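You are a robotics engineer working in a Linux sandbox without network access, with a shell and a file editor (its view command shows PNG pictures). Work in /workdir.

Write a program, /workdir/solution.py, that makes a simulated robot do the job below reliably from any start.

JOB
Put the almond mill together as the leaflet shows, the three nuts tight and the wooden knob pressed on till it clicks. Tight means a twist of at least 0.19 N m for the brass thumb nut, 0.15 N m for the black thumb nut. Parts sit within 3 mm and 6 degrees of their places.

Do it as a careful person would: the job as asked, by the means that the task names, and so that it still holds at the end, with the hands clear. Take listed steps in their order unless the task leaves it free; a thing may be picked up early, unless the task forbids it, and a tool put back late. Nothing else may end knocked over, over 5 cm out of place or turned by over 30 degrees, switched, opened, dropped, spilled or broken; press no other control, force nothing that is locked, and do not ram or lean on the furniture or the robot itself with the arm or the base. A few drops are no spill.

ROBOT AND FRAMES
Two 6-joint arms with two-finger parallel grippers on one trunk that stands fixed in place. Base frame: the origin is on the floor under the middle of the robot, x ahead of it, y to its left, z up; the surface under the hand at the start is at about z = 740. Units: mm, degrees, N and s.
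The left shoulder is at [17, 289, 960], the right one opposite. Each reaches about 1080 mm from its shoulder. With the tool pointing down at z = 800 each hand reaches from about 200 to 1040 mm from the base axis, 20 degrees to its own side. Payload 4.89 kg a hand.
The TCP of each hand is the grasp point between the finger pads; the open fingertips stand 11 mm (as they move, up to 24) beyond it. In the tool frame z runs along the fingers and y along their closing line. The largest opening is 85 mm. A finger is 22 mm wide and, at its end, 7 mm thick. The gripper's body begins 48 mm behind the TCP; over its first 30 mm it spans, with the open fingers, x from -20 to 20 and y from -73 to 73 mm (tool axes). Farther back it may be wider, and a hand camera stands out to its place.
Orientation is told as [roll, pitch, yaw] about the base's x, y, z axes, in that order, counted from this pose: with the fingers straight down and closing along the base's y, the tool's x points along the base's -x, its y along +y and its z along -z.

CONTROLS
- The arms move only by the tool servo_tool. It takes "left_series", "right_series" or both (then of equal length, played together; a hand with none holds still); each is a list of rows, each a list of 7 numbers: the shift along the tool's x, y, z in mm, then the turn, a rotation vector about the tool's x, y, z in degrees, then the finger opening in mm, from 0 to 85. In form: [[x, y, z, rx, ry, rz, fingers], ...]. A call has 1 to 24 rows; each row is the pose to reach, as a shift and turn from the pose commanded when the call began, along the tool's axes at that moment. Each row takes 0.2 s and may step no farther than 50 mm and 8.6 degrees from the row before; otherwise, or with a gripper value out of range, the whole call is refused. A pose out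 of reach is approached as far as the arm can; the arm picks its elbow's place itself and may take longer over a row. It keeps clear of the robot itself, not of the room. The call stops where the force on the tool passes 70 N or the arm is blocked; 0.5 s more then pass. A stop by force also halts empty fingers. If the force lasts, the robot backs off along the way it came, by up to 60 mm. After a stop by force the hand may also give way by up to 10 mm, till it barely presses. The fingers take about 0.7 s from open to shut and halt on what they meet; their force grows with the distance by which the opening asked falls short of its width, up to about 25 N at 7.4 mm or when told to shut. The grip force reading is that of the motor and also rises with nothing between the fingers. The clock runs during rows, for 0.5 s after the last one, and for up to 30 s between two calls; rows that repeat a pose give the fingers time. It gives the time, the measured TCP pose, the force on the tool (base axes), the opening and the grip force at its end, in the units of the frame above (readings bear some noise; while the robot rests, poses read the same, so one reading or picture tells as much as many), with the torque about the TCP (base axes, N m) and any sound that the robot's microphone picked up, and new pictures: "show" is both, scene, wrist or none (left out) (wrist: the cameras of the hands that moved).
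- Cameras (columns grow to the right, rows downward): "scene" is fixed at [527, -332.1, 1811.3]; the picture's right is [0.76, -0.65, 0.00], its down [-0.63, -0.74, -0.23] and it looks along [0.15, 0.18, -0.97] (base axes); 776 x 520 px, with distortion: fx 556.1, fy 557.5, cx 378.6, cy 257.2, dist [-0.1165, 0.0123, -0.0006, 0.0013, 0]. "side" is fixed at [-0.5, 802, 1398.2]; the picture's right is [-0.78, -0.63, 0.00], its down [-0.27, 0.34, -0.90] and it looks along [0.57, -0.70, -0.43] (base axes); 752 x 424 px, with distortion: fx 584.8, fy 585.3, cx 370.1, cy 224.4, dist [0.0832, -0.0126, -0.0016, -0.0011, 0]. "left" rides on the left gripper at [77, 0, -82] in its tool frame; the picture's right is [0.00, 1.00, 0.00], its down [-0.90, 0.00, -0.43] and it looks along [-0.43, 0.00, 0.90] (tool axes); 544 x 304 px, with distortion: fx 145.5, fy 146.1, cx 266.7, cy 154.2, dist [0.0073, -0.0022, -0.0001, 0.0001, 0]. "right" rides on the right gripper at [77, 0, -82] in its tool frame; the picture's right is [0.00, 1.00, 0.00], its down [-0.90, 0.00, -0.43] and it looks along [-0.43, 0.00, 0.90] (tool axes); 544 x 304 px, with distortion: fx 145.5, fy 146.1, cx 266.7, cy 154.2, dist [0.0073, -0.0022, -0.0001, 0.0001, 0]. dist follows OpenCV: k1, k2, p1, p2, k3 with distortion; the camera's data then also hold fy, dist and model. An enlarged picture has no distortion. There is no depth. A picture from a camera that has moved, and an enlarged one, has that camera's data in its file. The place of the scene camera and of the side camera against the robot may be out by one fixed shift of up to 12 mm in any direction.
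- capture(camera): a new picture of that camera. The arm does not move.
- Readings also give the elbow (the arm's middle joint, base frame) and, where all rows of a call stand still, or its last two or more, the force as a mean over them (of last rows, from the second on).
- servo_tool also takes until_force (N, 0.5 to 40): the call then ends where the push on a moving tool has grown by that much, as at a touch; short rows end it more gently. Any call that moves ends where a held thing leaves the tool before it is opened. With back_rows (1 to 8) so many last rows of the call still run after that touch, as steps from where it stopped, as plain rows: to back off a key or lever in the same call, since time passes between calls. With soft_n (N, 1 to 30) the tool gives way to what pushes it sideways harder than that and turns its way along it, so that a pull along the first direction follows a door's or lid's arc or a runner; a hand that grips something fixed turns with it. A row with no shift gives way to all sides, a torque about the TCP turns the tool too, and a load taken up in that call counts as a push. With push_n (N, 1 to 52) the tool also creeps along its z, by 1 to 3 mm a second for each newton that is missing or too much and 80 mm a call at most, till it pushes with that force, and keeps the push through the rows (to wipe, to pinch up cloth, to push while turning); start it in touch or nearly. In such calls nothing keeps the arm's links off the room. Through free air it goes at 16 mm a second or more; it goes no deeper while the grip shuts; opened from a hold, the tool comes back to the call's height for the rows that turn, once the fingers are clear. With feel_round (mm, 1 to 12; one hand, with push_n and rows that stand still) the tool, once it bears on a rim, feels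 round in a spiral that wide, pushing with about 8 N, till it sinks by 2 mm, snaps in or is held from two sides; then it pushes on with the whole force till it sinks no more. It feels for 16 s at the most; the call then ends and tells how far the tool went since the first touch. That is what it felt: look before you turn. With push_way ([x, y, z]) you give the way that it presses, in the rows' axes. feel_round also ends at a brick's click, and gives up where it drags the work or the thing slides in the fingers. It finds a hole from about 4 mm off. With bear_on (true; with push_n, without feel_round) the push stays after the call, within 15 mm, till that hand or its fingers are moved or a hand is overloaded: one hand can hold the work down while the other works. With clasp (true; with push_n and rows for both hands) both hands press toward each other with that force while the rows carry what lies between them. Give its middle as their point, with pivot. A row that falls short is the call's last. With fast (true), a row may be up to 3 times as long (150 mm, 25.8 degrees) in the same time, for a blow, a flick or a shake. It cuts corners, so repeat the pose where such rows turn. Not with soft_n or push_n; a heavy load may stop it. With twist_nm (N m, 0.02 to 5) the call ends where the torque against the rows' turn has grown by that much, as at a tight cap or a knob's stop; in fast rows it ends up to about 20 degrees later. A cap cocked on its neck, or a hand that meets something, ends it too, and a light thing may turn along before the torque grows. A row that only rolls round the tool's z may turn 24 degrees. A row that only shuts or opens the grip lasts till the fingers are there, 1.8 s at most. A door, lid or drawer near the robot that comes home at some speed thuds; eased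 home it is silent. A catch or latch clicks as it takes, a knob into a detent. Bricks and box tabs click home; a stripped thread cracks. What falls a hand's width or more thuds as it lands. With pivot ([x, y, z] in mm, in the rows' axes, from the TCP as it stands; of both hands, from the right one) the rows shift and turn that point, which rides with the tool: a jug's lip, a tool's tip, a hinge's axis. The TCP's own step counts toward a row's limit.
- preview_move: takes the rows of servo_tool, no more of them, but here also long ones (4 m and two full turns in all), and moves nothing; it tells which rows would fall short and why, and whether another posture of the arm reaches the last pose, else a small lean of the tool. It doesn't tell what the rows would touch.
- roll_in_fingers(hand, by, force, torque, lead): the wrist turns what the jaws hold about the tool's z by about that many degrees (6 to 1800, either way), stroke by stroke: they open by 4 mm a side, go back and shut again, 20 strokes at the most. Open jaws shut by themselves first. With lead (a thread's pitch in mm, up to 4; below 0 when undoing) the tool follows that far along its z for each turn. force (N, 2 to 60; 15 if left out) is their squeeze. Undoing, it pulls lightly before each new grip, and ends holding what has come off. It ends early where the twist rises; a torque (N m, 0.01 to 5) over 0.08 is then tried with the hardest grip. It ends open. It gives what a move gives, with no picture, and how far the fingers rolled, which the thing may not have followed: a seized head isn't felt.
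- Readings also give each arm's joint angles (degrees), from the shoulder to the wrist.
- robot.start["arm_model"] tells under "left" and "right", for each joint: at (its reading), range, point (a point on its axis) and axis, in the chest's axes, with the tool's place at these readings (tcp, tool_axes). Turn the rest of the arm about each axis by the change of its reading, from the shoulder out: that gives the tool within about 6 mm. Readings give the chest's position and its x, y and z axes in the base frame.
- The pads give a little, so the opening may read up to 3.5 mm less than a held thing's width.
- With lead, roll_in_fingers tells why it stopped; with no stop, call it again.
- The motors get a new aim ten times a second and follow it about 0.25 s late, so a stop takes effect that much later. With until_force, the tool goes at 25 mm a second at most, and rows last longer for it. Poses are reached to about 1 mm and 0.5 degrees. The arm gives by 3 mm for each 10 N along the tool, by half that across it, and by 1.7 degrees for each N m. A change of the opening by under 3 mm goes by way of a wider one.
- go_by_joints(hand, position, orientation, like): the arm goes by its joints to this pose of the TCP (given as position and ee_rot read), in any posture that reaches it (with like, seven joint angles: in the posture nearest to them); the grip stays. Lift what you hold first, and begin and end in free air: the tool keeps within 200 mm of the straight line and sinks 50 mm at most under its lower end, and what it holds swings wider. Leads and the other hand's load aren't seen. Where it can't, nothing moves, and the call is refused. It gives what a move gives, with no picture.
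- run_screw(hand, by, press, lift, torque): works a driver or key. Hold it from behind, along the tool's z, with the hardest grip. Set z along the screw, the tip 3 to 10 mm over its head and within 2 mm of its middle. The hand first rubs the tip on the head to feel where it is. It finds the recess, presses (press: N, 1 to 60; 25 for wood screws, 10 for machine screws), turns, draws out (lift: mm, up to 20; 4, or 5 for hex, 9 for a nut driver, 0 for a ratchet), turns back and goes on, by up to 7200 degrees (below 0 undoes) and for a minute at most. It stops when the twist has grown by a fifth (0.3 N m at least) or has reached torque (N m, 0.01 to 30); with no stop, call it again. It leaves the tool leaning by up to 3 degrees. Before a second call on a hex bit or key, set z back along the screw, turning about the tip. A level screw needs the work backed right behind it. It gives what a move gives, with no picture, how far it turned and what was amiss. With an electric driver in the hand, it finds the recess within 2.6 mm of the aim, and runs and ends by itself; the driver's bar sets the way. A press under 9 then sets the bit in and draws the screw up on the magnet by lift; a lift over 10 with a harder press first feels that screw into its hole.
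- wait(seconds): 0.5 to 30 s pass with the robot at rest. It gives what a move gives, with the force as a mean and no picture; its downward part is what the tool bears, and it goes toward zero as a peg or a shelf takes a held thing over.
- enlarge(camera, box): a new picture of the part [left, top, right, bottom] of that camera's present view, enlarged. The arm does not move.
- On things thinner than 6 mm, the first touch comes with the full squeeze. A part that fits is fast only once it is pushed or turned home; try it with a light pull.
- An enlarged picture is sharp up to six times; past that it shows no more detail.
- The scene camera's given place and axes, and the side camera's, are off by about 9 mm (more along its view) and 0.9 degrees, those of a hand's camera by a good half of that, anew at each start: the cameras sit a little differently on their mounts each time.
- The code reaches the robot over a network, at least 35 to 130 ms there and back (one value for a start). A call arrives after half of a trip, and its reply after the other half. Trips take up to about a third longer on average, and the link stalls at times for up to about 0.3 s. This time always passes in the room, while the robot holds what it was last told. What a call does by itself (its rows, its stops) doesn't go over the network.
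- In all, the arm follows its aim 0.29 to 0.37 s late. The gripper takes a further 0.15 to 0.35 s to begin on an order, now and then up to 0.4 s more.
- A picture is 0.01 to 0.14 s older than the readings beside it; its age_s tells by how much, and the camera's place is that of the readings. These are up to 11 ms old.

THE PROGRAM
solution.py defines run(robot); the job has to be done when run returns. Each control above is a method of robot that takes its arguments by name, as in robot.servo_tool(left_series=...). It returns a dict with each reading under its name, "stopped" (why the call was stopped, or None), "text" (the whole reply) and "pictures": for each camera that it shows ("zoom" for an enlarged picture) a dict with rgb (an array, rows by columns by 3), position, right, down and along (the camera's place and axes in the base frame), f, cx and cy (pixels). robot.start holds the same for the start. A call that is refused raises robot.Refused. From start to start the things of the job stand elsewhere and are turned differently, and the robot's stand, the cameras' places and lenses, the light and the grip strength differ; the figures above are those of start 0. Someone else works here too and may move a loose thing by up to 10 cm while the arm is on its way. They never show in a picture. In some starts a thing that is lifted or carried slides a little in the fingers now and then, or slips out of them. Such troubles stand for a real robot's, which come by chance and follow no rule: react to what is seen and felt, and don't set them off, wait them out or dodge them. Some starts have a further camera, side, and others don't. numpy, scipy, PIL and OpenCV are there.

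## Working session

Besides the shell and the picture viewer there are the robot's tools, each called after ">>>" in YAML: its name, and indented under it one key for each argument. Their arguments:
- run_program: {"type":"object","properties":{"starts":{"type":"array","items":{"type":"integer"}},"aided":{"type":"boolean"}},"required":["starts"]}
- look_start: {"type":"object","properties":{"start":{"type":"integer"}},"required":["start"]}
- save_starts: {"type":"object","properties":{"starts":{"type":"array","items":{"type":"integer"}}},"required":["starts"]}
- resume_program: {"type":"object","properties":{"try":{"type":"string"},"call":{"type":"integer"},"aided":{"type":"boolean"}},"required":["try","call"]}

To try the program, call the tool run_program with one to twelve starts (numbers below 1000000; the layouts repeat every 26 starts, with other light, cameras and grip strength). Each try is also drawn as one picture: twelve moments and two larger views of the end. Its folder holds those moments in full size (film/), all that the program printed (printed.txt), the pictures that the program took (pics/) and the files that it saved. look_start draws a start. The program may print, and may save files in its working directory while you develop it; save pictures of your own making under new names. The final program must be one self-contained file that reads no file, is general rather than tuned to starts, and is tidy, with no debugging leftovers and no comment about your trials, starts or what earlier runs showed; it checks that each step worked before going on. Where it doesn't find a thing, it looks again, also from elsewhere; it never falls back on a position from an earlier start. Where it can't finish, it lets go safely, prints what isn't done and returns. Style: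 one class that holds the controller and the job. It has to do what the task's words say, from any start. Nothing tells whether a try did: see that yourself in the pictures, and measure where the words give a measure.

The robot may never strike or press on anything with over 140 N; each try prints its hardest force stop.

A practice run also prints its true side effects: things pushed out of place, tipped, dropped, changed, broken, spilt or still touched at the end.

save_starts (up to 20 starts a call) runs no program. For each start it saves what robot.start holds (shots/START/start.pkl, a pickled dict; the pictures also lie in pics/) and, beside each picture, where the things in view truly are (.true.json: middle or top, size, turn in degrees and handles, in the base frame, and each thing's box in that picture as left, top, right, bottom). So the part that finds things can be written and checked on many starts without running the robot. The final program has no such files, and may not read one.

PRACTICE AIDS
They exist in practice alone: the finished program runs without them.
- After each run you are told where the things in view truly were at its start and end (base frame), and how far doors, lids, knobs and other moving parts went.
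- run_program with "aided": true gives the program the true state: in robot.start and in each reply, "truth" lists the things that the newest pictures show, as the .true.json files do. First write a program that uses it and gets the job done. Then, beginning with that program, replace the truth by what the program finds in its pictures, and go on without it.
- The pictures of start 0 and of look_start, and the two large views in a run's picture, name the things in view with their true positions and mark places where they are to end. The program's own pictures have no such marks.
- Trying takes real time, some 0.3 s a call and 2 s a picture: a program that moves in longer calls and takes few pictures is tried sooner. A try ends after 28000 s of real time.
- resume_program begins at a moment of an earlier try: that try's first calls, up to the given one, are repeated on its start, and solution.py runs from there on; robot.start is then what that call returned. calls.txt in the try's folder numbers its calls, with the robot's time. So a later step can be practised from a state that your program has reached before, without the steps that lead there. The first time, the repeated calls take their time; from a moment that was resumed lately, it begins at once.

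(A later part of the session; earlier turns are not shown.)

```bash
cd /workdir/dev; cat src/c_vision.py src/d_survey.py
```

```text
# ---------------------------------------------------------------- pictures

RAY = np.cumsum(np.linspace(0.4, 6, 100))[:, None]


def make_view(picture, camera=None):
    """A picture with its camera's pose, its tones for edge finding and its field of edge directions."""
    if camera is None:
        camera = shift(*picture["position"])
        camera[:3, :3] = Rotation.from_matrix(np.c_[picture["right"], picture["down"], picture["along"]]).as_matrix()
    rgb = np.asarray(picture["rgb"], np.float32)
    tone = cv2.GaussianBlur(16 * np.sqrt(rgb + 12), (0, 0), 0.8)
    dx, dy = (cv2.Sobel(tone, -1, *order, scale=0.25) for order in ((1, 0), (0, 1)))
    energy = (dx * dx + dy * dy).sum(-1) + 1e-6
    field = np.dstack([(dx * dx - dy * dy).sum(-1), 2 * (dx * dy).sum(-1)])
    field /= (np.sqrt(energy) * (np.sqrt(energy) + 15))[..., None]
    return Rec(rgb=rgb, tone=tone, field=field, camera=camera, f=float(picture["f"]), covers=[],
               centre=np.array([picture["cx"], picture["cy"]], float), size=np.array(rgb.shape[1::-1]))


def shrunk(picture, k):
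    return dict(picture, rgb=cv2.resize(np.asarray(picture["rgb"], np.float32), None, fx=k, fy=k, interpolation=cv2.INTER_AREA),
                f=k * picture["f"], cx=k * (picture["cx"] + 0.5) - 0.5, cy=k * (picture["cy"] + 0.5) - 0.5)


def project(view, points):
    """Pixels of points that are given in the camera's frame."""
    return view.f * points[..., :2] / np.maximum(points[..., 2:], 1.0) + view.centre


def sample(image, pixels, border=cv2.BORDER_REPLICATE):
    flat = pixels.reshape(pixels.shape[0], -1, 2).astype(np.float32)
    got = cv2.remap(image, flat, None, cv2.INTER_LINEAR, borderMode=border)
    return got.reshape(pixels.shape[:-1] + image.shape[2:])


def hidden(view, points, covers):
    """Which points lie behind one of the covers, each a (shape, pose, margin)."""
    way = view.camera[:3, 3] - points
    rays = points + np.minimum(RAY, length(way) - 40)[..., None] * unit(way)
    behind = np.zeros(len(points), bool)
    for form, at, margin in covers:
        near = ~behind & (length(np.cross(apply(at, form.middle) - points, unit(way))) < form.radius + margin)
        if near.any():
            behind[near] = inside(form, apply(inv(at), rays[:, near]), margin).any(0)
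    return behind


def edges_seen(view, kind, at, covers=()):
    """The samples of a part's edges that should show in the picture when it stands at this pose."""
    eye = apply(inv(at), view.camera[:3, 3])
    runs = [kind.creases, *flanks(kind.form, eye, kind.step), *brows(kind.form, eye, kind.step)]
    p, t, out = (np.vstack(v) for v in zip(*runs))
    keep = ~hidden(view, apply(at, p + 0.2 * out), [(kind.form, at, 0.0), *view.covers, *covers])
    keep &= length(np.cross(t, unit(eye - p))) > 0.25
    edges = Rec(points=p[keep], tangents=t[keep])
    pixels = edge_pixels(view, edges, at)[0]
    keep = np.all((pixels > 2) & (pixels < view.size - 3), axis=1)
    return Rec(points=edges.points[keep], tangents=edges.tangents[keep])


def edge_pixels(view, edges, at):
    """Pixels and directions of the edge samples, for one pose or a stack of them."""
    seen_at = inv(view.camera) @ at
    pixels = project(view, apply(seen_at, edges.points))
    return pixels, unit(project(view, apply(seen_at, edges.points + 0.1 * edges.tangents)) - pixels)


def scores(view, edges, poses, shifts, step):
    """How well the edges lie on the picture's, for each pose and each of the shifts (step mm apart)."""
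    if len(edges.points) < 10:
        return np.zeros((len(poses), len(shifts)))
    middle = apply(poses[0], edges.points.mean(0))
    eye = inv(view.camera)
    blur = 0.5 * step * view.f / max(apply(eye, middle)[2], 30)
    field = cv2.GaussianBlur(view.field, (0, 0), max(blur, 0.5)) * max(1.0, blur / 2) ** 0.5
    few = slice(None, None, len(edges.points) // 300 + 1)
    edges = Rec(points=edges.points[few], tangents=edges.tangents[few])
    rows = []
    for at in poses:
        tx, ty = edge_pixels(view, edges, at)[1].T
        pixels = project(view, apply(eye @ at, edges.points) + (shifts @ eye[:3, :3].T)[:, None])
        got = sample(field, pixels, cv2.BORDER_CONSTANT)
        rows.append((got[..., 0] @ (ty * ty - tx * tx) - got[..., 1] @ (2 * tx * ty)) / len(tx))
    return np.array(rows)


def search(view, edges, poses, shifts, step):
    """The best of the shifted poses, with its score."""
    score = scores(view, edges, poses, shifts, step)
    row, column = divmod(score.argmax(), len(shifts))
    return shift(*shifts[column]) @ poses[row], score.max()


def nearest_edges(view, pixels, along, reach):
    """For each sample, the offset along its normal of the likeliest edge within reach pixels, and its weight."""
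    offsets = span(reach + 2, 0.5)
    line = pixels[:, None] + offsets[:, None] * (along[:, ::-1] * [-1, 1])[:, None]
    tone = sum(sample(view.tone, line + k * along[:, None]) for k in (-1.5, 0, 1.5)) / 3
    c = length(tone[:, 4:] - tone[:, :-4])
    before, here, after, offsets = c[:, :-2], c[:, 1:-1], c[:, 2:], offsets[3:-3]
    peak = (here >= before) & (here > after) & (here > 3.5)
    best = np.arange(len(c)), (peak * here / (here + 25) * np.exp(-1.4 * (offsets / reach) ** 2)).argmax(1)
    fine = 0.25 * (before - after)[best] / np.minimum((before - 2 * here + after)[best], -1e-6)
    return offsets[best[1]] + np.clip(fine, -0.5, 0.5), (peak * here / (here + 12))[best]


def refine(view, edges, placed, sigma, reaches=(3, 2.5, 2, 2)):
    """Fits x, known to be zero within sigma, so that the edges at the pose placed(x) meet the picture's."""
    sigma = np.maximum(np.array(sigma, float), 1e-3)
    x = np.zeros(len(sigma))
    if len(edges.points) < 10:
        return Rec(x=x, pose=placed(x), support=0.0, count=0)
    for reach in reaches:
        pixels, along = edge_pixels(view, edges, placed(x))
        offset, weight = nearest_edges(view, pixels, along, reach)
        moved = edge_pixels(view, edges, np.array([placed(x + 0.01 * d) for d in np.eye(len(x))]))[0] - pixels
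        slopes = (moved * along[:, ::-1] * [-1, 1]).sum(-1).T / 0.01
        step = np.zeros(len(x))
        for _ in range(8):
            w = 0.25 * weight / (1 + ((offset - slopes @ step) / (0.3 * reach)) ** 2) ** 2
            step = np.linalg.solve(slopes.T @ (w[:, None] * slopes) + np.diag(sigma ** -2),
                                   slopes.T @ (w * offset) - x / sigma ** 2)
        x = x + step
    met = (weight > 0.3) & (abs(offset - slopes @ step) < 1.3)
    return Rec(x=x, pose=placed(x), support=met.mean(), count=len(met))


def match(view, edges, poses, shifts, step, moved, sigma):
    """Refines the few best of the shifted poses, as moved(pose, x) allows, and returns the fit with most support."""
    marks = np.vstack([edges.points[::len(edges.points) // 12 + 1], np.zeros(3)])
    starts = []
    for best in np.argsort(-scores(view, edges, poses, shifts, step), axis=None)[:300]:
        row, column = divmod(best, len(shifts))
        at = shift(*shifts[column]) @ poses[row]
        if len(starts) < 6 and all(length(apply(at - other, marks)).max() > 2 * step for other in starts):
            starts.append(at)
    return max((refine(view, edges, partial(moved, at), sigma) for at in starts), key=lambda fit: fit.support)


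def on_plane(at, x):
    return nudged(at, [*x[:3], 0, 0, x[3]])


def in_space(at, x):
    return at @ twist(x)


def level_shifts(reach, step):
    return lattice(span(reach, step), span(reach, step), [0])


# ---------------------------------------------------------------- the bench from above

MAP_GRAIN = 0.8
MAP_LO, MAP_HI = np.array([250.0, -800.0]), np.array([1350.0, 560.0])
STRAIGHT_DOWN = pose(yaw=-90, roll=180)


def make_map(views, level):
    """Joins views from one place into one that looks straight down on the plane z = level."""
    def lens(f, centre):
        return np.array([[f, 0, centre[0]], [0, f, centre[1]], [0, 0, 1]])

    eye = views[0].camera[:3, 3]
    f, centre = (eye[2] - level) / MAP_GRAIN, (MAP_HI - eye[:2])[::-1] / MAP_GRAIN
    size = tuple(int(n) for n in (MAP_HI - MAP_LO)[::-1] / MAP_GRAIN)
    rgb, known = np.zeros((*size[::-1], 3), np.float32), np.zeros(size[::-1], bool)
    columns, rows = np.meshgrid(*map(np.arange, size), sparse=True)
    for view in views:
        warp = lens(view.f, view.centre) @ (inv(view.camera) @ STRAIGHT_DOWN)[:3, :3] @ np.linalg.inv(lens(f, centre))
        tile = cv2.warpPerspective(np.dstack([view.rgb, np.ones_like(view.rgb[..., 0])]), warp, size,
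                                   flags=cv2.INTER_LINEAR | cv2.WARP_INVERSE_MAP)
        covered = (tile[..., 3] > 0.999) & (warp[2, 0] * columns + warp[2, 1] * rows + warp[2, 2] > 0)
        rgb[covered], known = tile[covered, :3], known | covered
    chart = make_view(dict(rgb=rgb, f=f, cx=centre[0], cy=centre[1]), shift(*eye) @ STRAIGHT_DOWN)
    chart.level, chart.ledge, chart.known = level, 0.0, known
    return chart


def on_level(chart, pixels):
    """The points of the ground under these pixels of a map."""
    rays = np.insert((np.asarray(pixels, float) - chart.centre) / chart.f, 2, 1, axis=-1)
    return apply(chart.camera, rays * (chart.camera[2, 3] - chart.level))


def outline(view, points):
    """The corners of the convex outline of these points in the view."""
    return cv2.convexHull(project(view, apply(inv(view.camera), points)).astype(np.float32))[:, 0]


def fill(image, corners, value, rim=0):
    corners = np.rint(np.clip(corners, -9000, 9000)).astype(np.int32)
    cv2.fillConvexPoly(image, corners, value)
    if rim:
        cv2.polylines(image, [corners], True, value, int(2 * rim))
    return image


def crop(view, lo, hi):
    lo = np.clip(lo, 0, view.size - 2).astype(int)
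    hi = np.clip(hi, lo + 2, view.size).astype(int)
    cut = {name: image[lo[1]:hi[1], lo[0]:hi[0]] for name, image in vars(view).items()
           if isinstance(image, np.ndarray) and image.shape[:2] == view.rgb.shape[:2]}
    return Rec(**{**vars(view), **cut, "centre": view.centre - lo, "size": hi - lo})


def mark_wood(chart):
    """Gives the map each pixel's tint against the wood near it, the bench's outline, and `marks`:
    1 where something lies on the bench, -1 on bare wood, 0 elsewhere."""
    def spread(image):
        small = cv2.GaussianBlur(cv2.resize(image, None, fx=0.1, fy=0.1, interpolation=cv2.INTER_AREA), (0, 0), 4)
        return cv2.resize(small, tuple(int(n) for n in chart.size))

    red, green, blue = np.moveaxis(np.log(cv2.GaussianBlur(chart.rgb, (0, 0), 1.2) + 6), -1, 0)
    tint = np.dstack([red - green, blue - green, green])
    wood = (abs(tint - [0.2, -0.3, 5]) < [0.17, 0.17, 0.7]).all(-1)
    usual = np.median(tint[wood][::50], axis=0) if wood.any() else np.zeros(3, np.float32)
    weight = (abs(tint - usual) < [0.06, 0.07, 0.4]).all(-1).astype(np.float32)
    chart.tint = tint - (spread(tint * weight[..., None]) + 0.02 * usual) / (spread(weight)[..., None] + 0.02)
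    wood = (length(chart.tint[..., :2]) < 0.065) & (abs(chart.tint[..., 2] + 0.1) < 0.4)
    wood = cv2.morphologyEx(wood.astype(np.uint8), cv2.MORPH_OPEN, np.ones((5, 5)))
    borders = cv2.findContours(wood, cv2.RETR_EXTERNAL, cv2.CHAIN_APPROX_SIMPLE)[0]
    largest = max(borders, key=cv2.contourArea, default=np.zeros((3, 1, 2), np.int32))
    chart.bench = cv2.convexHull(largest)[:, 0]
    on_bench = fill(np.zeros_like(wood), chart.bench, 1) & chart.known
    chart.marks = cv2.erode(on_bench, np.ones((13, 13))) * (1 - 2 * wood.astype(np.float32))


def wall_pose(chart, heading):
    """The pose, with x pointing into it, of the wall that bounds the bench on the side toward heading."""
    def side(angle):
        along = apply(spin(-angle), corners)
        far = along[:, 0].max()
        return np.ptp(along[along[:, 0] > far - 4, 1]) - abs(angle - heading), angle, far

    corners = on_level(chart, chart.bench)
    _, angle, far = max(side(angle) for angle in heading + span(5, 0.25))
    return spin(angle) @ shift(far, 0, chart.level)


def blobs(chart):
    """The outlines of what lies on the bench and is not yet accounted for, the largest first."""
    marked = cv2.morphologyEx((chart.marks > 0).astype(np.uint8), cv2.MORPH_OPEN, np.ones((5, 5)))
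    borders = cv2.findContours(marked, cv2.RETR_EXTERNAL, cv2.CHAIN_APPROX_SIMPLE)[0]
    return sorted((b[:, 0] for b in borders if cv2.contourArea(b) * MAP_GRAIN ** 2 > 140),
                  key=cv2.contourArea, reverse=True)


def silhouette(view, form, at):
    return [outline(view, apply(at, points)) for points in form.skins]


def fill_all(size, outlines, rim=0):
    image = np.zeros(size, np.float32)
    for corners in outlines:
        fill(image, corners, 1, rim)
    return image


def stencil(size, outlines, rim):
    """Weights that add up the marks within the outlines and the bare wood round them."""
    inner = fill_all(size, outlines)
    ring = fill_all(size, outlines, rim) - inner
    return inner / max(inner.sum(), 1) - ring / max(ring.sum(), 1) / 2


def best_cover(chart, kind, at):
    """Shifts the part to where its outline holds most marks and has most wood round it. Returns worth and pose."""
    outlines = [corners / 3 for corners in silhouette(chart, kind.form, at)]
    corner = np.floor(np.vstack(outlines).min(0)) - 4
    size = (np.ceil(np.vstack(outlines).max(0) - corner).astype(int) + 4)[::-1]
    pad = size // 2
    marks = np.pad(cv2.blur(chart.marks, (3, 3))[::3, ::3], np.c_[pad + 1, pad + 1])
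    weights = stencil(size, [corners - corner for corners in outlines], 3)
    _, worth, _, where = cv2.minMaxLoc(cv2.matchTemplate(marks, weights, cv2.TM_CCORR))
    right, down = 3 * (where - corner - pad[::-1] - 1) * (chart.camera[2, 3] - apply(at, kind.form.middle)[2]) / chart.f
    return worth, shift(-down, -right) @ at


def turned(kind, at, angle, axis=(0, 0, 1)):
    """The pose turned about the part's middle."""
    middle = apply(at, kind.form.middle)
    return shift(*middle) @ twist([0, 0, 0, *np.multiply(angle, axis)]) @ shift(*-middle) @ at


def lowest(kind, at):
    return apply(at, kind.form.skin)[:, 2].min()


def lying(kind, rest, spot, yaw):
    """The pose of a part that rests in this way with its middle over the spot."""
    return pose(spot, yaw) @ shift(*-apply(rest, kind.form.middle)[:2]) @ rest


def stands(at):
    return abs(at[2, 2]) > 0.97


def leans(kind, at):
    """Whether a part at this pose needs something to lean on."""
    return all(length(np.cross(*([np.hypot(*m[2, :2]), m[2, 2], 0] for m in (at, rest)))) > 0.1 for rest in kind.rests)


def looks_round(kind, at):
    return kind.turns is None and stands(at)


def headings(kind, rest, step):
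    """The turns on the bench that make a part in this rest look different."""
    return [0] if looks_round(kind, rest) else range(0, kind.turns if stands(rest) else 360, step)


def lay_on(chart, kind, at, turn, covers=()):
    """The pose near this one at which the part's edges meet the map's best, and their score."""
    corners = outline(chart, apply(at, kind.form.skin))
    view = crop(chart, corners.min(0) - 25, corners.max(0) + 25)
    turn_step = np.degrees(1.0 / kind.form.radius)
    for reach, turn, step in ((9, turn, 1.5), (1.5, min(turn, 2 * turn_step), 0.5)):
        poses = [turned(kind, at, angle) for angle in span(turn, turn_step * step)]
        edges = edges_seen(view, kind, at, [(form, at @ seat, 1.0) for form, seat in covers])
        at, score = search(view, edges, poses, level_shifts(reach, step), step)
    return at, score


def colour_miss(kind, tint):
    return length((kind.tints - tint[..., None, :]) / [0.16, 0.2, 0.7]).min(-1)


def recognise(chart, blob, kind, covers):
    """The likeliest pose of a part of this kind among the marks of the blob, with its worth."""
    view = crop(chart, blob.min(0) - 20, blob.max(0) + 20)
    area = cv2.drawContours(np.zeros(view.marks.shape), [blob - np.rint(chart.centre - view.centre).astype(int)], 0, 1, -1)
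    view.marks = np.where(area, 1, np.minimum(view.marks, 0)).astype(np.float32)
    best = Rec(worth=0.0)
    like = ((colour_miss(kind, view.tint[::3, ::3]) < 1) & (view.marks[::3, ::3] > 0)).sum() * (3 * MAP_GRAIN) ** 2
    if like < 0.12 * np.prod(np.sort(kind.form.hi - kind.form.lo)[:2]):
        return best
    for rank, rest in enumerate([raised(at, chart.ledge) for at in kind.rests] + kind.leanings * bool(chart.ledge)):
        if best.worth > SURE_WORTH and rest[2, 2] > -0.99:
            continue
        yaws = headings(kind, rest, 15 if stands(rest) and kind.turns == 90 else 5 if kind is SPINDLE else 10)
        guesses = [best_cover(view, kind, lying(kind, rest, on_level(chart, blob.mean(0)), yaw)) for yaw in yaws]
        guesses.sort(key=lambda guess: -guess[0])
        for cover, at in guesses[:6 if len(guesses) == 6 else 3]:
            if cover < max(0.7, guesses[0][0] - 0.2):
                break
            at, score = lay_on(chart, kind, at, 7 * (len(guesses) > 1), covers)
            weights = stencil(view.marks.shape, silhouette(view, kind.form, at), 9)
            if weights.max() > 0:
                miss = colour_miss(kind, np.median(view.tint[weights > 0], axis=0))
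                cover = (weights * view.marks).sum()
                worth = score + 0.3 * (cover - 1.2) - 0.12 * miss ** 2 - 0.04 * (rank > 0)
                if worth > best.worth:
                    best = Rec(kind=kind, pose=at, worth=worth, score=score, cover=cover, miss=miss)
    return best


def strike_out(chart, form, at, rim=4.0, covers=()):
    """Takes the marks of a known shape off the map, as far as it is not behind the covers."""
    area = np.zeros(chart.marks.shape, np.uint8)
    for solid in form.solids:
        points = apply(at, skin(solid, 8))
        points = points[points[:, 2] < chart.camera[2, 3] - 20]
        points = points[~hidden(chart, points, covers)]
        if len(points):
            fill(area, outline(chart, points), 1, rim / MAP_GRAIN)
    chart.marks[(area > 0) & (chart.marks > 0)] = 0


def top_of(chart, base, top, at, covers):
    """The piece of the map round the body or the block, marked by its colour, with its top for a ledge."""
    low = [points for points in base.form.skins if points[:, 2].max() < top + 7]
    corners = outline(chart, apply(at, np.vstack(low)))
    piece = crop(chart, corners.min(0) - 180, corners.max(0) + 180)
    area = fill_all(piece.marks.shape, [outline(piece, apply(at, points)) for points in low])
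    piece.marks = np.where(area, np.where(colour_miss(base, piece.tint) < 1.5, -1, 1), piece.marks).astype(np.float32)
    piece.ledge = top
    for form, seat in [(Rec(solids=base.form.solids[len(low):]), at), *covers]:
        strike_out(piece, form, seat, 2, [(base.form, at, -1.0)])
    marked = cv2.morphologyEx((piece.marks > 0).astype(np.uint8), cv2.MORPH_OPEN, np.ones((7, 7)))
    piece.marks[(cv2.morphologyEx(marked, cv2.MORPH_CLOSE, np.ones((25, 25))) > 0) & (piece.marks == 0)] = 1
    return piece


def grounded(piece, sighting, base, at):
    """The sighting, moved along the line of sight down to the bench if it lies beside the ledge."""
    middle = apply(sighting.pose, sighting.kind.form.middle)
    below, ray = apply(inv(at), [*middle[:2], piece.level + piece.ledge - 3]), middle - piece.camera[:3, 3]
    if not leans(sighting.kind, sighting.pose) and min(gap(solid, below) for solid in base.form.solids) > 10:
        sighting.pose = shift(*-piece.ledge * ray / ray[2]) @ sighting.pose
    return sighting


def strangers(chart):
    """A box and its pose for each thing on the map that is not accounted for. A large one may be a leaflet."""
    shadow = (length(chart.tint[..., :2]) < 0.15) & (chart.tint[..., 2] > -0.9)
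    for blob in blobs(Rec(marks=chart.marks * ~shadow)):
        middle, sides, angle = cv2.minAreaRect(on_level(chart, blob)[:, :2].astype(np.float32))
        x, y = np.array(sides) / 2
        if min(sides) > 10:
            height = 270 if min(sides) > 100 else 45 if min(sides) < 45 else 60
            yield box(-x, x, -y, y, 0, height), pose((*middle, chart.level), angle)


def find_leaflet(chart):
    """The pose at which the leaflet, which stands out over the bench's back, covers no wood and has most wood round it."""
    at = pose((900, -130, chart.level))
    corners = outline(chart, lattice((600, 1300), (-550, 300), [chart.level]))
    view = crop(chart, corners.min(0), corners.max(0))
    view.marks = np.minimum(view.marks, 0)
    for _ in range(3):
        at = best_cover(view, LEAFLET, at)[1]
    return lay_on(chart, LEAFLET, at, 6)[0]


SURE_WORTH, LEAST_WORTH = 0.42, 0.2


def find_parts(chart, wanted, built=(), misses=(), least=LEAST_WORTH):
    """Finds parts of the wanted kinds on the map, the surest first.

    `built` lists what the body carries, and `misses` the kinds and places of sightings that have proved wrong.
    """
    def likely(s):
        return s.worth > least and not any(s.kind is kind and length(s.pose[:3, 3] - place) < 6 for kind, place in misses)

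    def strike(s, rim):
        for form, seat in [(s.kind.form, shift()), *(built if s.kind is BODY else ())]:
            strike_out(chart, form, s.pose @ seat, rim)

    found, wanted, tried = [], list(wanted), {}
    while wanted:
        sightings = []
        for blob, kind in product(blobs(chart), {id(kind): kind for kind in wanted}.values()):
            key = blob.tobytes(), kind.name
            if key not in tried:
                tried[key] = recognise(chart, blob, kind, built if kind is BODY else ())
            sightings.append(tried[key])
        sightings = list(filter(likely, sightings))
        if not sightings:
            break
        new = [max(sightings, key=lambda s: s.worth + s.kind.form.radius / 400)]
        if new[0].kind is BLOCK and any(kind is SPINDLE for kind in wanted):
            holes = [new[0].pose @ shift(x, 0, 5) for x in BLOCK_HOLES]
            at, score = max((lay_on(chart, SPINDLE, at, 0, [(BLOCK.form, inv(at) @ new[0].pose)]) for at in holes),
                            key=lambda fit: fit[1])
            if score > 0.16:
                new.append(Rec(kind=SPINDLE, pose=at, worth=score))
        for sighting in new:
            strike(sighting, 4)
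            wanted.pop([kind is sighting.kind for kind in wanted].index(True))
        found += new
    for sighting in found:
        strike(sighting, 12)
    return found
```

```bash
cd /workdir/dev; sed -n 1,330p src/e_ctrl.py
```

```text
# ---------------------------------------------------------------- the job

ROW_SHIFT, ROW_TURN, ROW_ROLL, ROWS_A_CALL = 45.0, 8.0, 23.5, 20
TABLE_HEIGHT = 740.0
MOST_TILT, LEVEL_TILT = 61.0, 76.0
UP = np.array([0.0, 0.0, 1.0])
PITCH, STROKE = 1.0, 320.0
BRASS_TORQUE, BLACK_TORQUE = 0.19, 0.15
TILE = 0.357
KNURL_BLUR, RIB_BLUR = 2.6, 2.0
LOOKOUTS = [(600, -220), (600, 130), (880, -420), (850, 220)]
ATTEMPTS = 5


class Trouble(Exception):
    """A step did not go as it should."""


def make_thing(kind, at, margin=3.0):
    """Something in the room. `seat` is its pose on the mill body and `stage` the step that put it there,
    `held` its pose in a hand, and `sighted` its pose by the scene camera. It is `rough` until it is looked at
    closely, and `cramped` if only a makeshift grip can get it away from where it lies. `tried` lists the poses
    from which it had to be set aside."""
    return Rec(kind=kind, pose=at, margin=margin, seat=None, stage=None, held=None, gripped=None, sighted=None,
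               rough=True, cramped=False, tried=[])


def among(thing, things):
    return any(thing is t for t in things)


def fixture(solids, at, margin):
    return make_thing(Rec(name="fixture", form=shape(solids, grain=500)), at, margin)


def slimness(solid):
    """The further margin without which a thin pin could pass unseen between the points that cover a hand."""
    return max(0.0, 5.7 - max(solid.hi[:2] - solid.lo[:2]) / 2)


def skew_of(kind, grip):
    """By how much the pads turn a long part as they shut on it in this grip."""
    return 0.0 if kind.grip_x is None else wrap(bearing(grip[:3, 1]) - 90, 180)


def way_up(tool):
    """The step that raises the tool by 1 mm without shifting it along its closing line."""
    way = UP - tool[2, 1] * tool[:3, 1]
    return way / way[2]


def release_opening(width):
    return min(FULL_OPENING, width + 6.5)


def unlike(kind, a, b):
    """By how many degrees two poses of a part differ, a round part's turn about its axis aside."""
    return length(untwist(inv(a) @ b)[3:5 if kind.turns is None else 6])


def surer(fit, others, lead, least):
    """The fit, unless one of the others has the least support and explains lead times as many edges of the picture."""
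    def explained(f):
        return (f.support - 0.3) * f.count

    best = max(others, key=explained)
    return best if best.support > least and explained(best) > max(15, lead * explained(fit)) else fit


def crowding(gaps):
    """What it costs to come this near to things; infinite where they would be touched."""
    return np.inf if gaps.min() < 0 else np.sum(np.clip(1 - gaps / 12, 0, 1) ** 2)


def cheapest(choices, cost, complaint):
    least, choice = min(((cost(c), c) for c in choices), key=lambda pair: pair[0], default=(np.inf, None))
    if least == np.inf:
        raise Trouble(complaint)
    return choice


class MillJob:
    """Controls both arms and does the leaflet's steps."""

    def __init__(self, robot):
        self.robot = robot
        self.readings = dict(robot.start)
        self.lens = {name: Rec(f=p["f"], centre=np.array([p["cx"], p["cy"]]), size=np.array(p["rgb"].shape[1::-1]))
                     for name, p in robot.start["pictures"].items()}
        self.base = {hand: np.add(robot.start["chest position"], robot.start["arm_model"][hand]["point"][0])
                     for hand in SIDES}
        self.opening = dict.fromkeys(SIDES, FULL_OPENING)
        self.mount = dict.fromkeys(SIDES, CAMERA_MOUNT)
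        self.load = dict.fromkeys(SIDES)
        self.free_force = dict.fromkeys(SIDES)
        self.exits = {hand: [] for hand in SIDES}
        self.calibrated = []
        self.heard = ""
        self.table = fixture([box(-500, 2500, -2000, 2000, -500, 0)], shift(z=TABLE_HEIGHT), 0.3)
        self.front_edge = None
        self.room, self.strangers, self.foreign, self.things = [], [], [], []
        self.scene_errors, self.misses, self.hints = [], [], []
        self.body = None
        self.stage = 0
        self.placing, self.track = [], []

    # ------------------------------------------------------------ readings and plain moves

    def call(self, control, **arguments):
        reply = getattr(self.robot, control)(**arguments)
        self.readings.update(reply)
        self.heard += reply["text"].partition("heard")[2].partition("\n")[0]
        for hand, thing in self.load.items():
            if thing:
                thing.pose = self.tool(hand) @ thing.held
        return reply

    def tool(self, hand):
        roll, pitch, yaw = self.readings[hand + "_ee_rot"]
        return pose(self.readings[hand + "_position"], yaw, pitch, roll) @ DOWN

    def width(self, hand):
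        return self.readings[hand + "_width"]

    def force(self, hand):
        return np.array(self.readings[hand + "_contact_force"], float)

    def table_height(self):
        return self.table.pose[2, 3]

    def posture(self, hand, tools):
        return arm_posture(SIDES[hand], self.base[hand], np.array(tools))

    def play(self, hand, poses, **options):
        """Moves the tool through the poses, a row each, and returns the last reply."""
        for first in range(0, len(poses), ROWS_A_CALL):
            part_way = poses[first:first + ROWS_A_CALL]
            rows = [[*untwist(inv(self.tool(hand)) @ p).tolist(), self.opening[hand]] for p in part_way]
            reply = self.call("servo_tool", **{hand + "_series": rows}, **options)
            self.check_load(hand)
            if reply["stopped"] or options:
                break
            if length(untwist(inv(self.tool(hand)) @ part_way[-1])) > 12:
                raise Trouble(f"the {hand} arm fell short")
        if reply["stopped"] and not options:
            raise Trouble(f"the {hand} arm was stopped: {reply['stopped']}")
        return reply

    def check_load(self, hand):
        thing = self.load[hand]
        if thing and self.width(hand) < 0.45 * thing.gripped:
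            self.load[hand] = thing.held = None
            self.things = [t for t in self.things if t is not thing or t.seat is not None]
            self.exits[hand] = self.exits[hand] or [self.tool(hand)[:3, 3] + 40 * UP]
            raise Trouble(f"the {thing.kind.name} left the fingers")

    def between(self, hand, corners, step=ROW_SHIFT):
        """Poses along straight lines through the corners, spinning the way that the last joint allows."""
        arm = self.posture(hand, corners)
        states = []
        for corner, about in zip(corners, arm.heading + arm.roll):
            z = corner[:3, 2]
            lean = unit(np.cross([0, 0, -1], z)) * np.degrees(np.arccos(np.clip(-z[2], -1, 1)))
            turn = bearing((inv(twist([0, 0, 0, *lean])) @ corner @ DOWN)[:3, 0])
            states.append(np.r_[corner[:3, 3], lean, about + wrap(turn - about)])
        poses = []
        for a, b in zip(states, states[1:]):
            d = b - a
            n = int(max(length(d[:3]) / step, (length(d[3:6]) + abs(d[6])) / ROW_TURN)) + 1
            poses += [twist(s) @ spin(s[6]) @ DOWN for s in a + np.arange(1, n + 1)[:, None] / n * d]
        return poses

    def line(self, hand, goal, step=ROW_SHIFT, **options):
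        return self.play(hand, self.between(hand, [self.tool(hand), goal], step), **options)

    def touch(self, hand, goal, force=5.0, step=10.0):
        """Goes straight toward the goal and tells whether something was met on the way."""
        return bool(self.line(hand, goal, step, until_force=force)["stopped"])

    def roll(self, hand, angle, feed=0.0, step=ROW_ROLL, **options):
        """Turns the tool about its own axis, moving it along that by feed mm."""
        n = int(abs(angle) / step) + 1
        rows = [[0, 0, float(feed * k / n), 0, 0, float(angle * k / n), self.opening[hand]] for k in range(1, n + 1)]
        return self.call("servo_tool", **{hand + "_series": rows}, **options)

    def set_fingers(self, hand, opening):
        self.opening[hand] = float(opening)
        self.call("servo_tool", **{hand + "_series": [[0, 0, 0, 0, 0, 0, float(opening)]]})

    # ------------------------------------------------------------ keeping clear

    def gaps(self, hand, tools, opening, load=None, ignore=(), beside=None, care=1.0):
        """The room left to each solid nearby and to the joints' ends, over all these tool poses.

        `beside` is the other hand's pose. Left out, that hand counts as parked unless it holds something.
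        """
        tools = np.array(tools)
        arm = self.posture(hand, tools)
        if arm.room.min() < 0:
            return arm.room
        own = gripper(round(opening)).skin
        if load:
            own = np.vstack([own, apply(load.held, load.kind.form.skin)])
        points = np.vstack([apply(tools, own).reshape(-1, 3), arm.balls.reshape(-1, 3)])
        radii = np.r_[np.zeros(len(tools) * len(own)), np.tile(arm.radii, len(tools))]
        other = self.other(hand)
        if beside is None:
            beside = self.tool(other) if self.load[other] else self.rest(other)
        other_arm = self.posture(other, [beside])
        found = [*arm.room, np.min(cdist(points[-radii.nonzero()[0].size:], other_arm.balls[0])
                                   - radii[radii > 0, None] - other_arm.radii) - 10]
        other_hand = make_thing(Rec(form=gripper(round(self.width(other)))), beside, 1.0)
        lo, hi = (points - radii[:, None]).min(0), (points + radii[:, None]).max(0)
        for thing in [self.table, other_hand, *self.room, *self.strangers, *self.things]:
            form = thing.kind.form
            middle = apply(thing.pose, form.middle)
            reach = form.radius + thing.margin + 20
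            if thing is load or among(thing, ignore) or length(np.clip(middle, lo, hi) - middle) > reach:
                continue
            near = cdist(middle[None], points)[0] - radii < reach
            if near.any():
                local = apply(inv(thing.pose), points[near])
                hollow = np.max([-gap(hole, local) for hole in form.holes[:1]], axis=0, initial=-np.inf)
                found += [np.min(np.maximum(gap(solid, local), hollow) - radii[near]) - care * thing.margin - slimness(solid)
                          for solid in form.solids]
        return np.array(found)

    @staticmethod
    def other(hand):
        return "left" if hand == "right" else "right"

    def travel(self, hand, goal, opening=None):
        """Goes to the goal by the lowest and shortest of some ways that keeps clear of everything."""
        start, load = self.tool(hand), self.load[hand]
        openings = {self.width(hand), self.width(hand) if opening is None else opening}

        def room(poses):
            return min(self.gaps(hand, poses, w, load, beside=self.tool(self.other(hand))).min() for w in openings)

        def on_the_way(share, height, pull):
            corner = (start if share < 0.5 else goal).copy()
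            corner[:3, 3] += (share - round(share)) * (goal - start)[:3, 3]
            corner[2, 3] = height
            corner[:2, 3] += np.multiply(pull, [np.clip((corner[0, 3] - 400) / 300, pull[0] > 0, 1), SIDES[hand]])
            return corner

        top = max(start[2, 3], goal[2, 3])
        ways = [[start, goal]]
        detours = product([(50, 90), (-100, 130), (0, 200)], (0, 90, 200), [0])
        for pull, rise, inset in [*sorted(product([(0, 0), (-160, 0)], (0, 40, 90, 160, 240), (0.25, 0)),
                                          key=lambda way: way[1]), *detours]:
            ways.append([start, on_the_way(inset, top + rise, pull), on_the_way(1 - inset, top + rise, pull), goal])
        ways += [[start, raised(start, rise), self.rest(hand), raised(goal, rise), goal] for rise in (150, 60, 0)]
        at_ends = min(room([start]), room([goal]))
        best = None, min(0.0, at_ends - 0.5)
        for way in ways:
            left = room(self.between(hand, way, 18.0))
            if left > best[1]:
                best = way, left
            if left > min(14.0, at_ends - 1):
                break
        if best[0] is None:
            raise Trouble(f"no clear way for the {hand} arm")
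        if opening is not None:
            self.opening[hand] = float(opening)
        self.exits[hand] = []
        self.play(hand, self.between(hand, best[0]))
        self.exits[hand] = [self.tool(hand)[:3, 3]]

    @staticmethod
    def rest(hand):
        return pointing((270, 290 * SIDES[hand], 1060), 0)

    def park(self, hand):
        """Moves an empty hand out of the way."""
        if not self.load[hand] and length((self.tool(hand) - self.rest(hand))[:3, 3]) > 20:
            self.travel(hand, self.rest(hand))

    # ------------------------------------------------------------ close looks

    def look(self, hand, points, margin, finest=np.inf):
        """An enlarged view from the hand's camera of these points and margin mm round them, in finest pixels a mm at most."""
        lens, camera = self.lens[hand], self.tool(hand) @ self.mount[hand]
        seen = apply(inv(camera), points)
        pixels, distance = project(lens, seen), max(seen[:, 2].mean(), 30)
        lo, hi = pixels.min(0), pixels.max(0)
        share = np.clip(np.max((hi - lo + 2 * margin * lens.f / distance) / lens.size), 1 / 6, 1)
        half = share * lens.size / 2
        middle = np.clip((lo + hi) / 2, half, lens.size - half)
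        picture = self.call("enlarge", camera=hand, box=[*(middle - half).tolist(), *(middle + half).tolist()])["pictures"]["zoom"]
        view = make_view(shrunk(picture, min(1.0, finest * distance / picture["f"])), camera)
        view.covers = [(gripper(round(self.width(h))), self.tool(h), 1.5) for h in SIDES]
        return view

    def look_at(self, hand, thing, margin, finest=np.inf):
        return self.look(hand, apply(thing.pose, thing.kind.form.skin), margin, finest)

    def edges(self, view, thing, at):
        covers = [(t.kind.form, t.pose, 0.6) for t in self.things if t is not thing]
        return edges_seen(view, thing.kind, at, covers)

    def fit_on_level(self, view, thing, reach, turn, at=None):
        """Where the thing is in the view, within reach mm and turn degrees of where it was thought to be."""
        at = thing.pose if at is None else at
        turn_step, step = np.degrees(1.0 / thing.kind.form.radius), max(1.0, reach / 16)
        turns = [turned(thing.kind, at, angle) for angle in span(turn, turn_step * step)]
        at = search(view, self.edges(view, thing, at), turns, level_shifts(reach, step), step)[0]
        turns = [turned(thing.kind, at, angle) for angle in span(min(turn, 4 * turn_step), 0.6 * turn_step)]
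        return match(view, self.edges(view, thing, at), turns, level_shifts(3, 0.6), 0.6, on_plane, [2, 2, 0.15, 3])

    def mill_edges(self, view):
        """The edges of the mill as far as it is built, in the body's frame."""
        each = [(t.seat, self.edges(view, t, t.pose)) for t in self.mill()]
        return Rec(points=np.vstack([apply(seat, e.points) for seat, e in each]),
                   tangents=np.vstack([e.tangents @ seat[:3, :3].T for seat, e in each]))

    def find_mill(self, hand):
        """Looks at the mill, as far as it is in sight, and follows it if it has shifted a little."""
        view = self.look(hand, np.vstack([apply(t.pose, t.kind.form.skin) for t in self.mill()]), 0)
        edges = self.mill_edges(view)
        if len(edges.points) < 80:
            return
        fit = refine(view, edges, partial(on_plane, self.body.pose), [0.2, 0.2, 0, 0.1])
        turns = [self.body.pose @ spin(angle) for angle in span(4, 0.7)]
        wider = match(view, edges, turns, level_shifts(8, 0.8), 0.8, on_plane, [1, 1, 0, 1])
        fit = wider if wider.support > fit.support + 0.06 else fit
        if fit.support < 0.4:
            raise Trouble("the mill is not where it was")
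        self.move_body(fit.pose)
```

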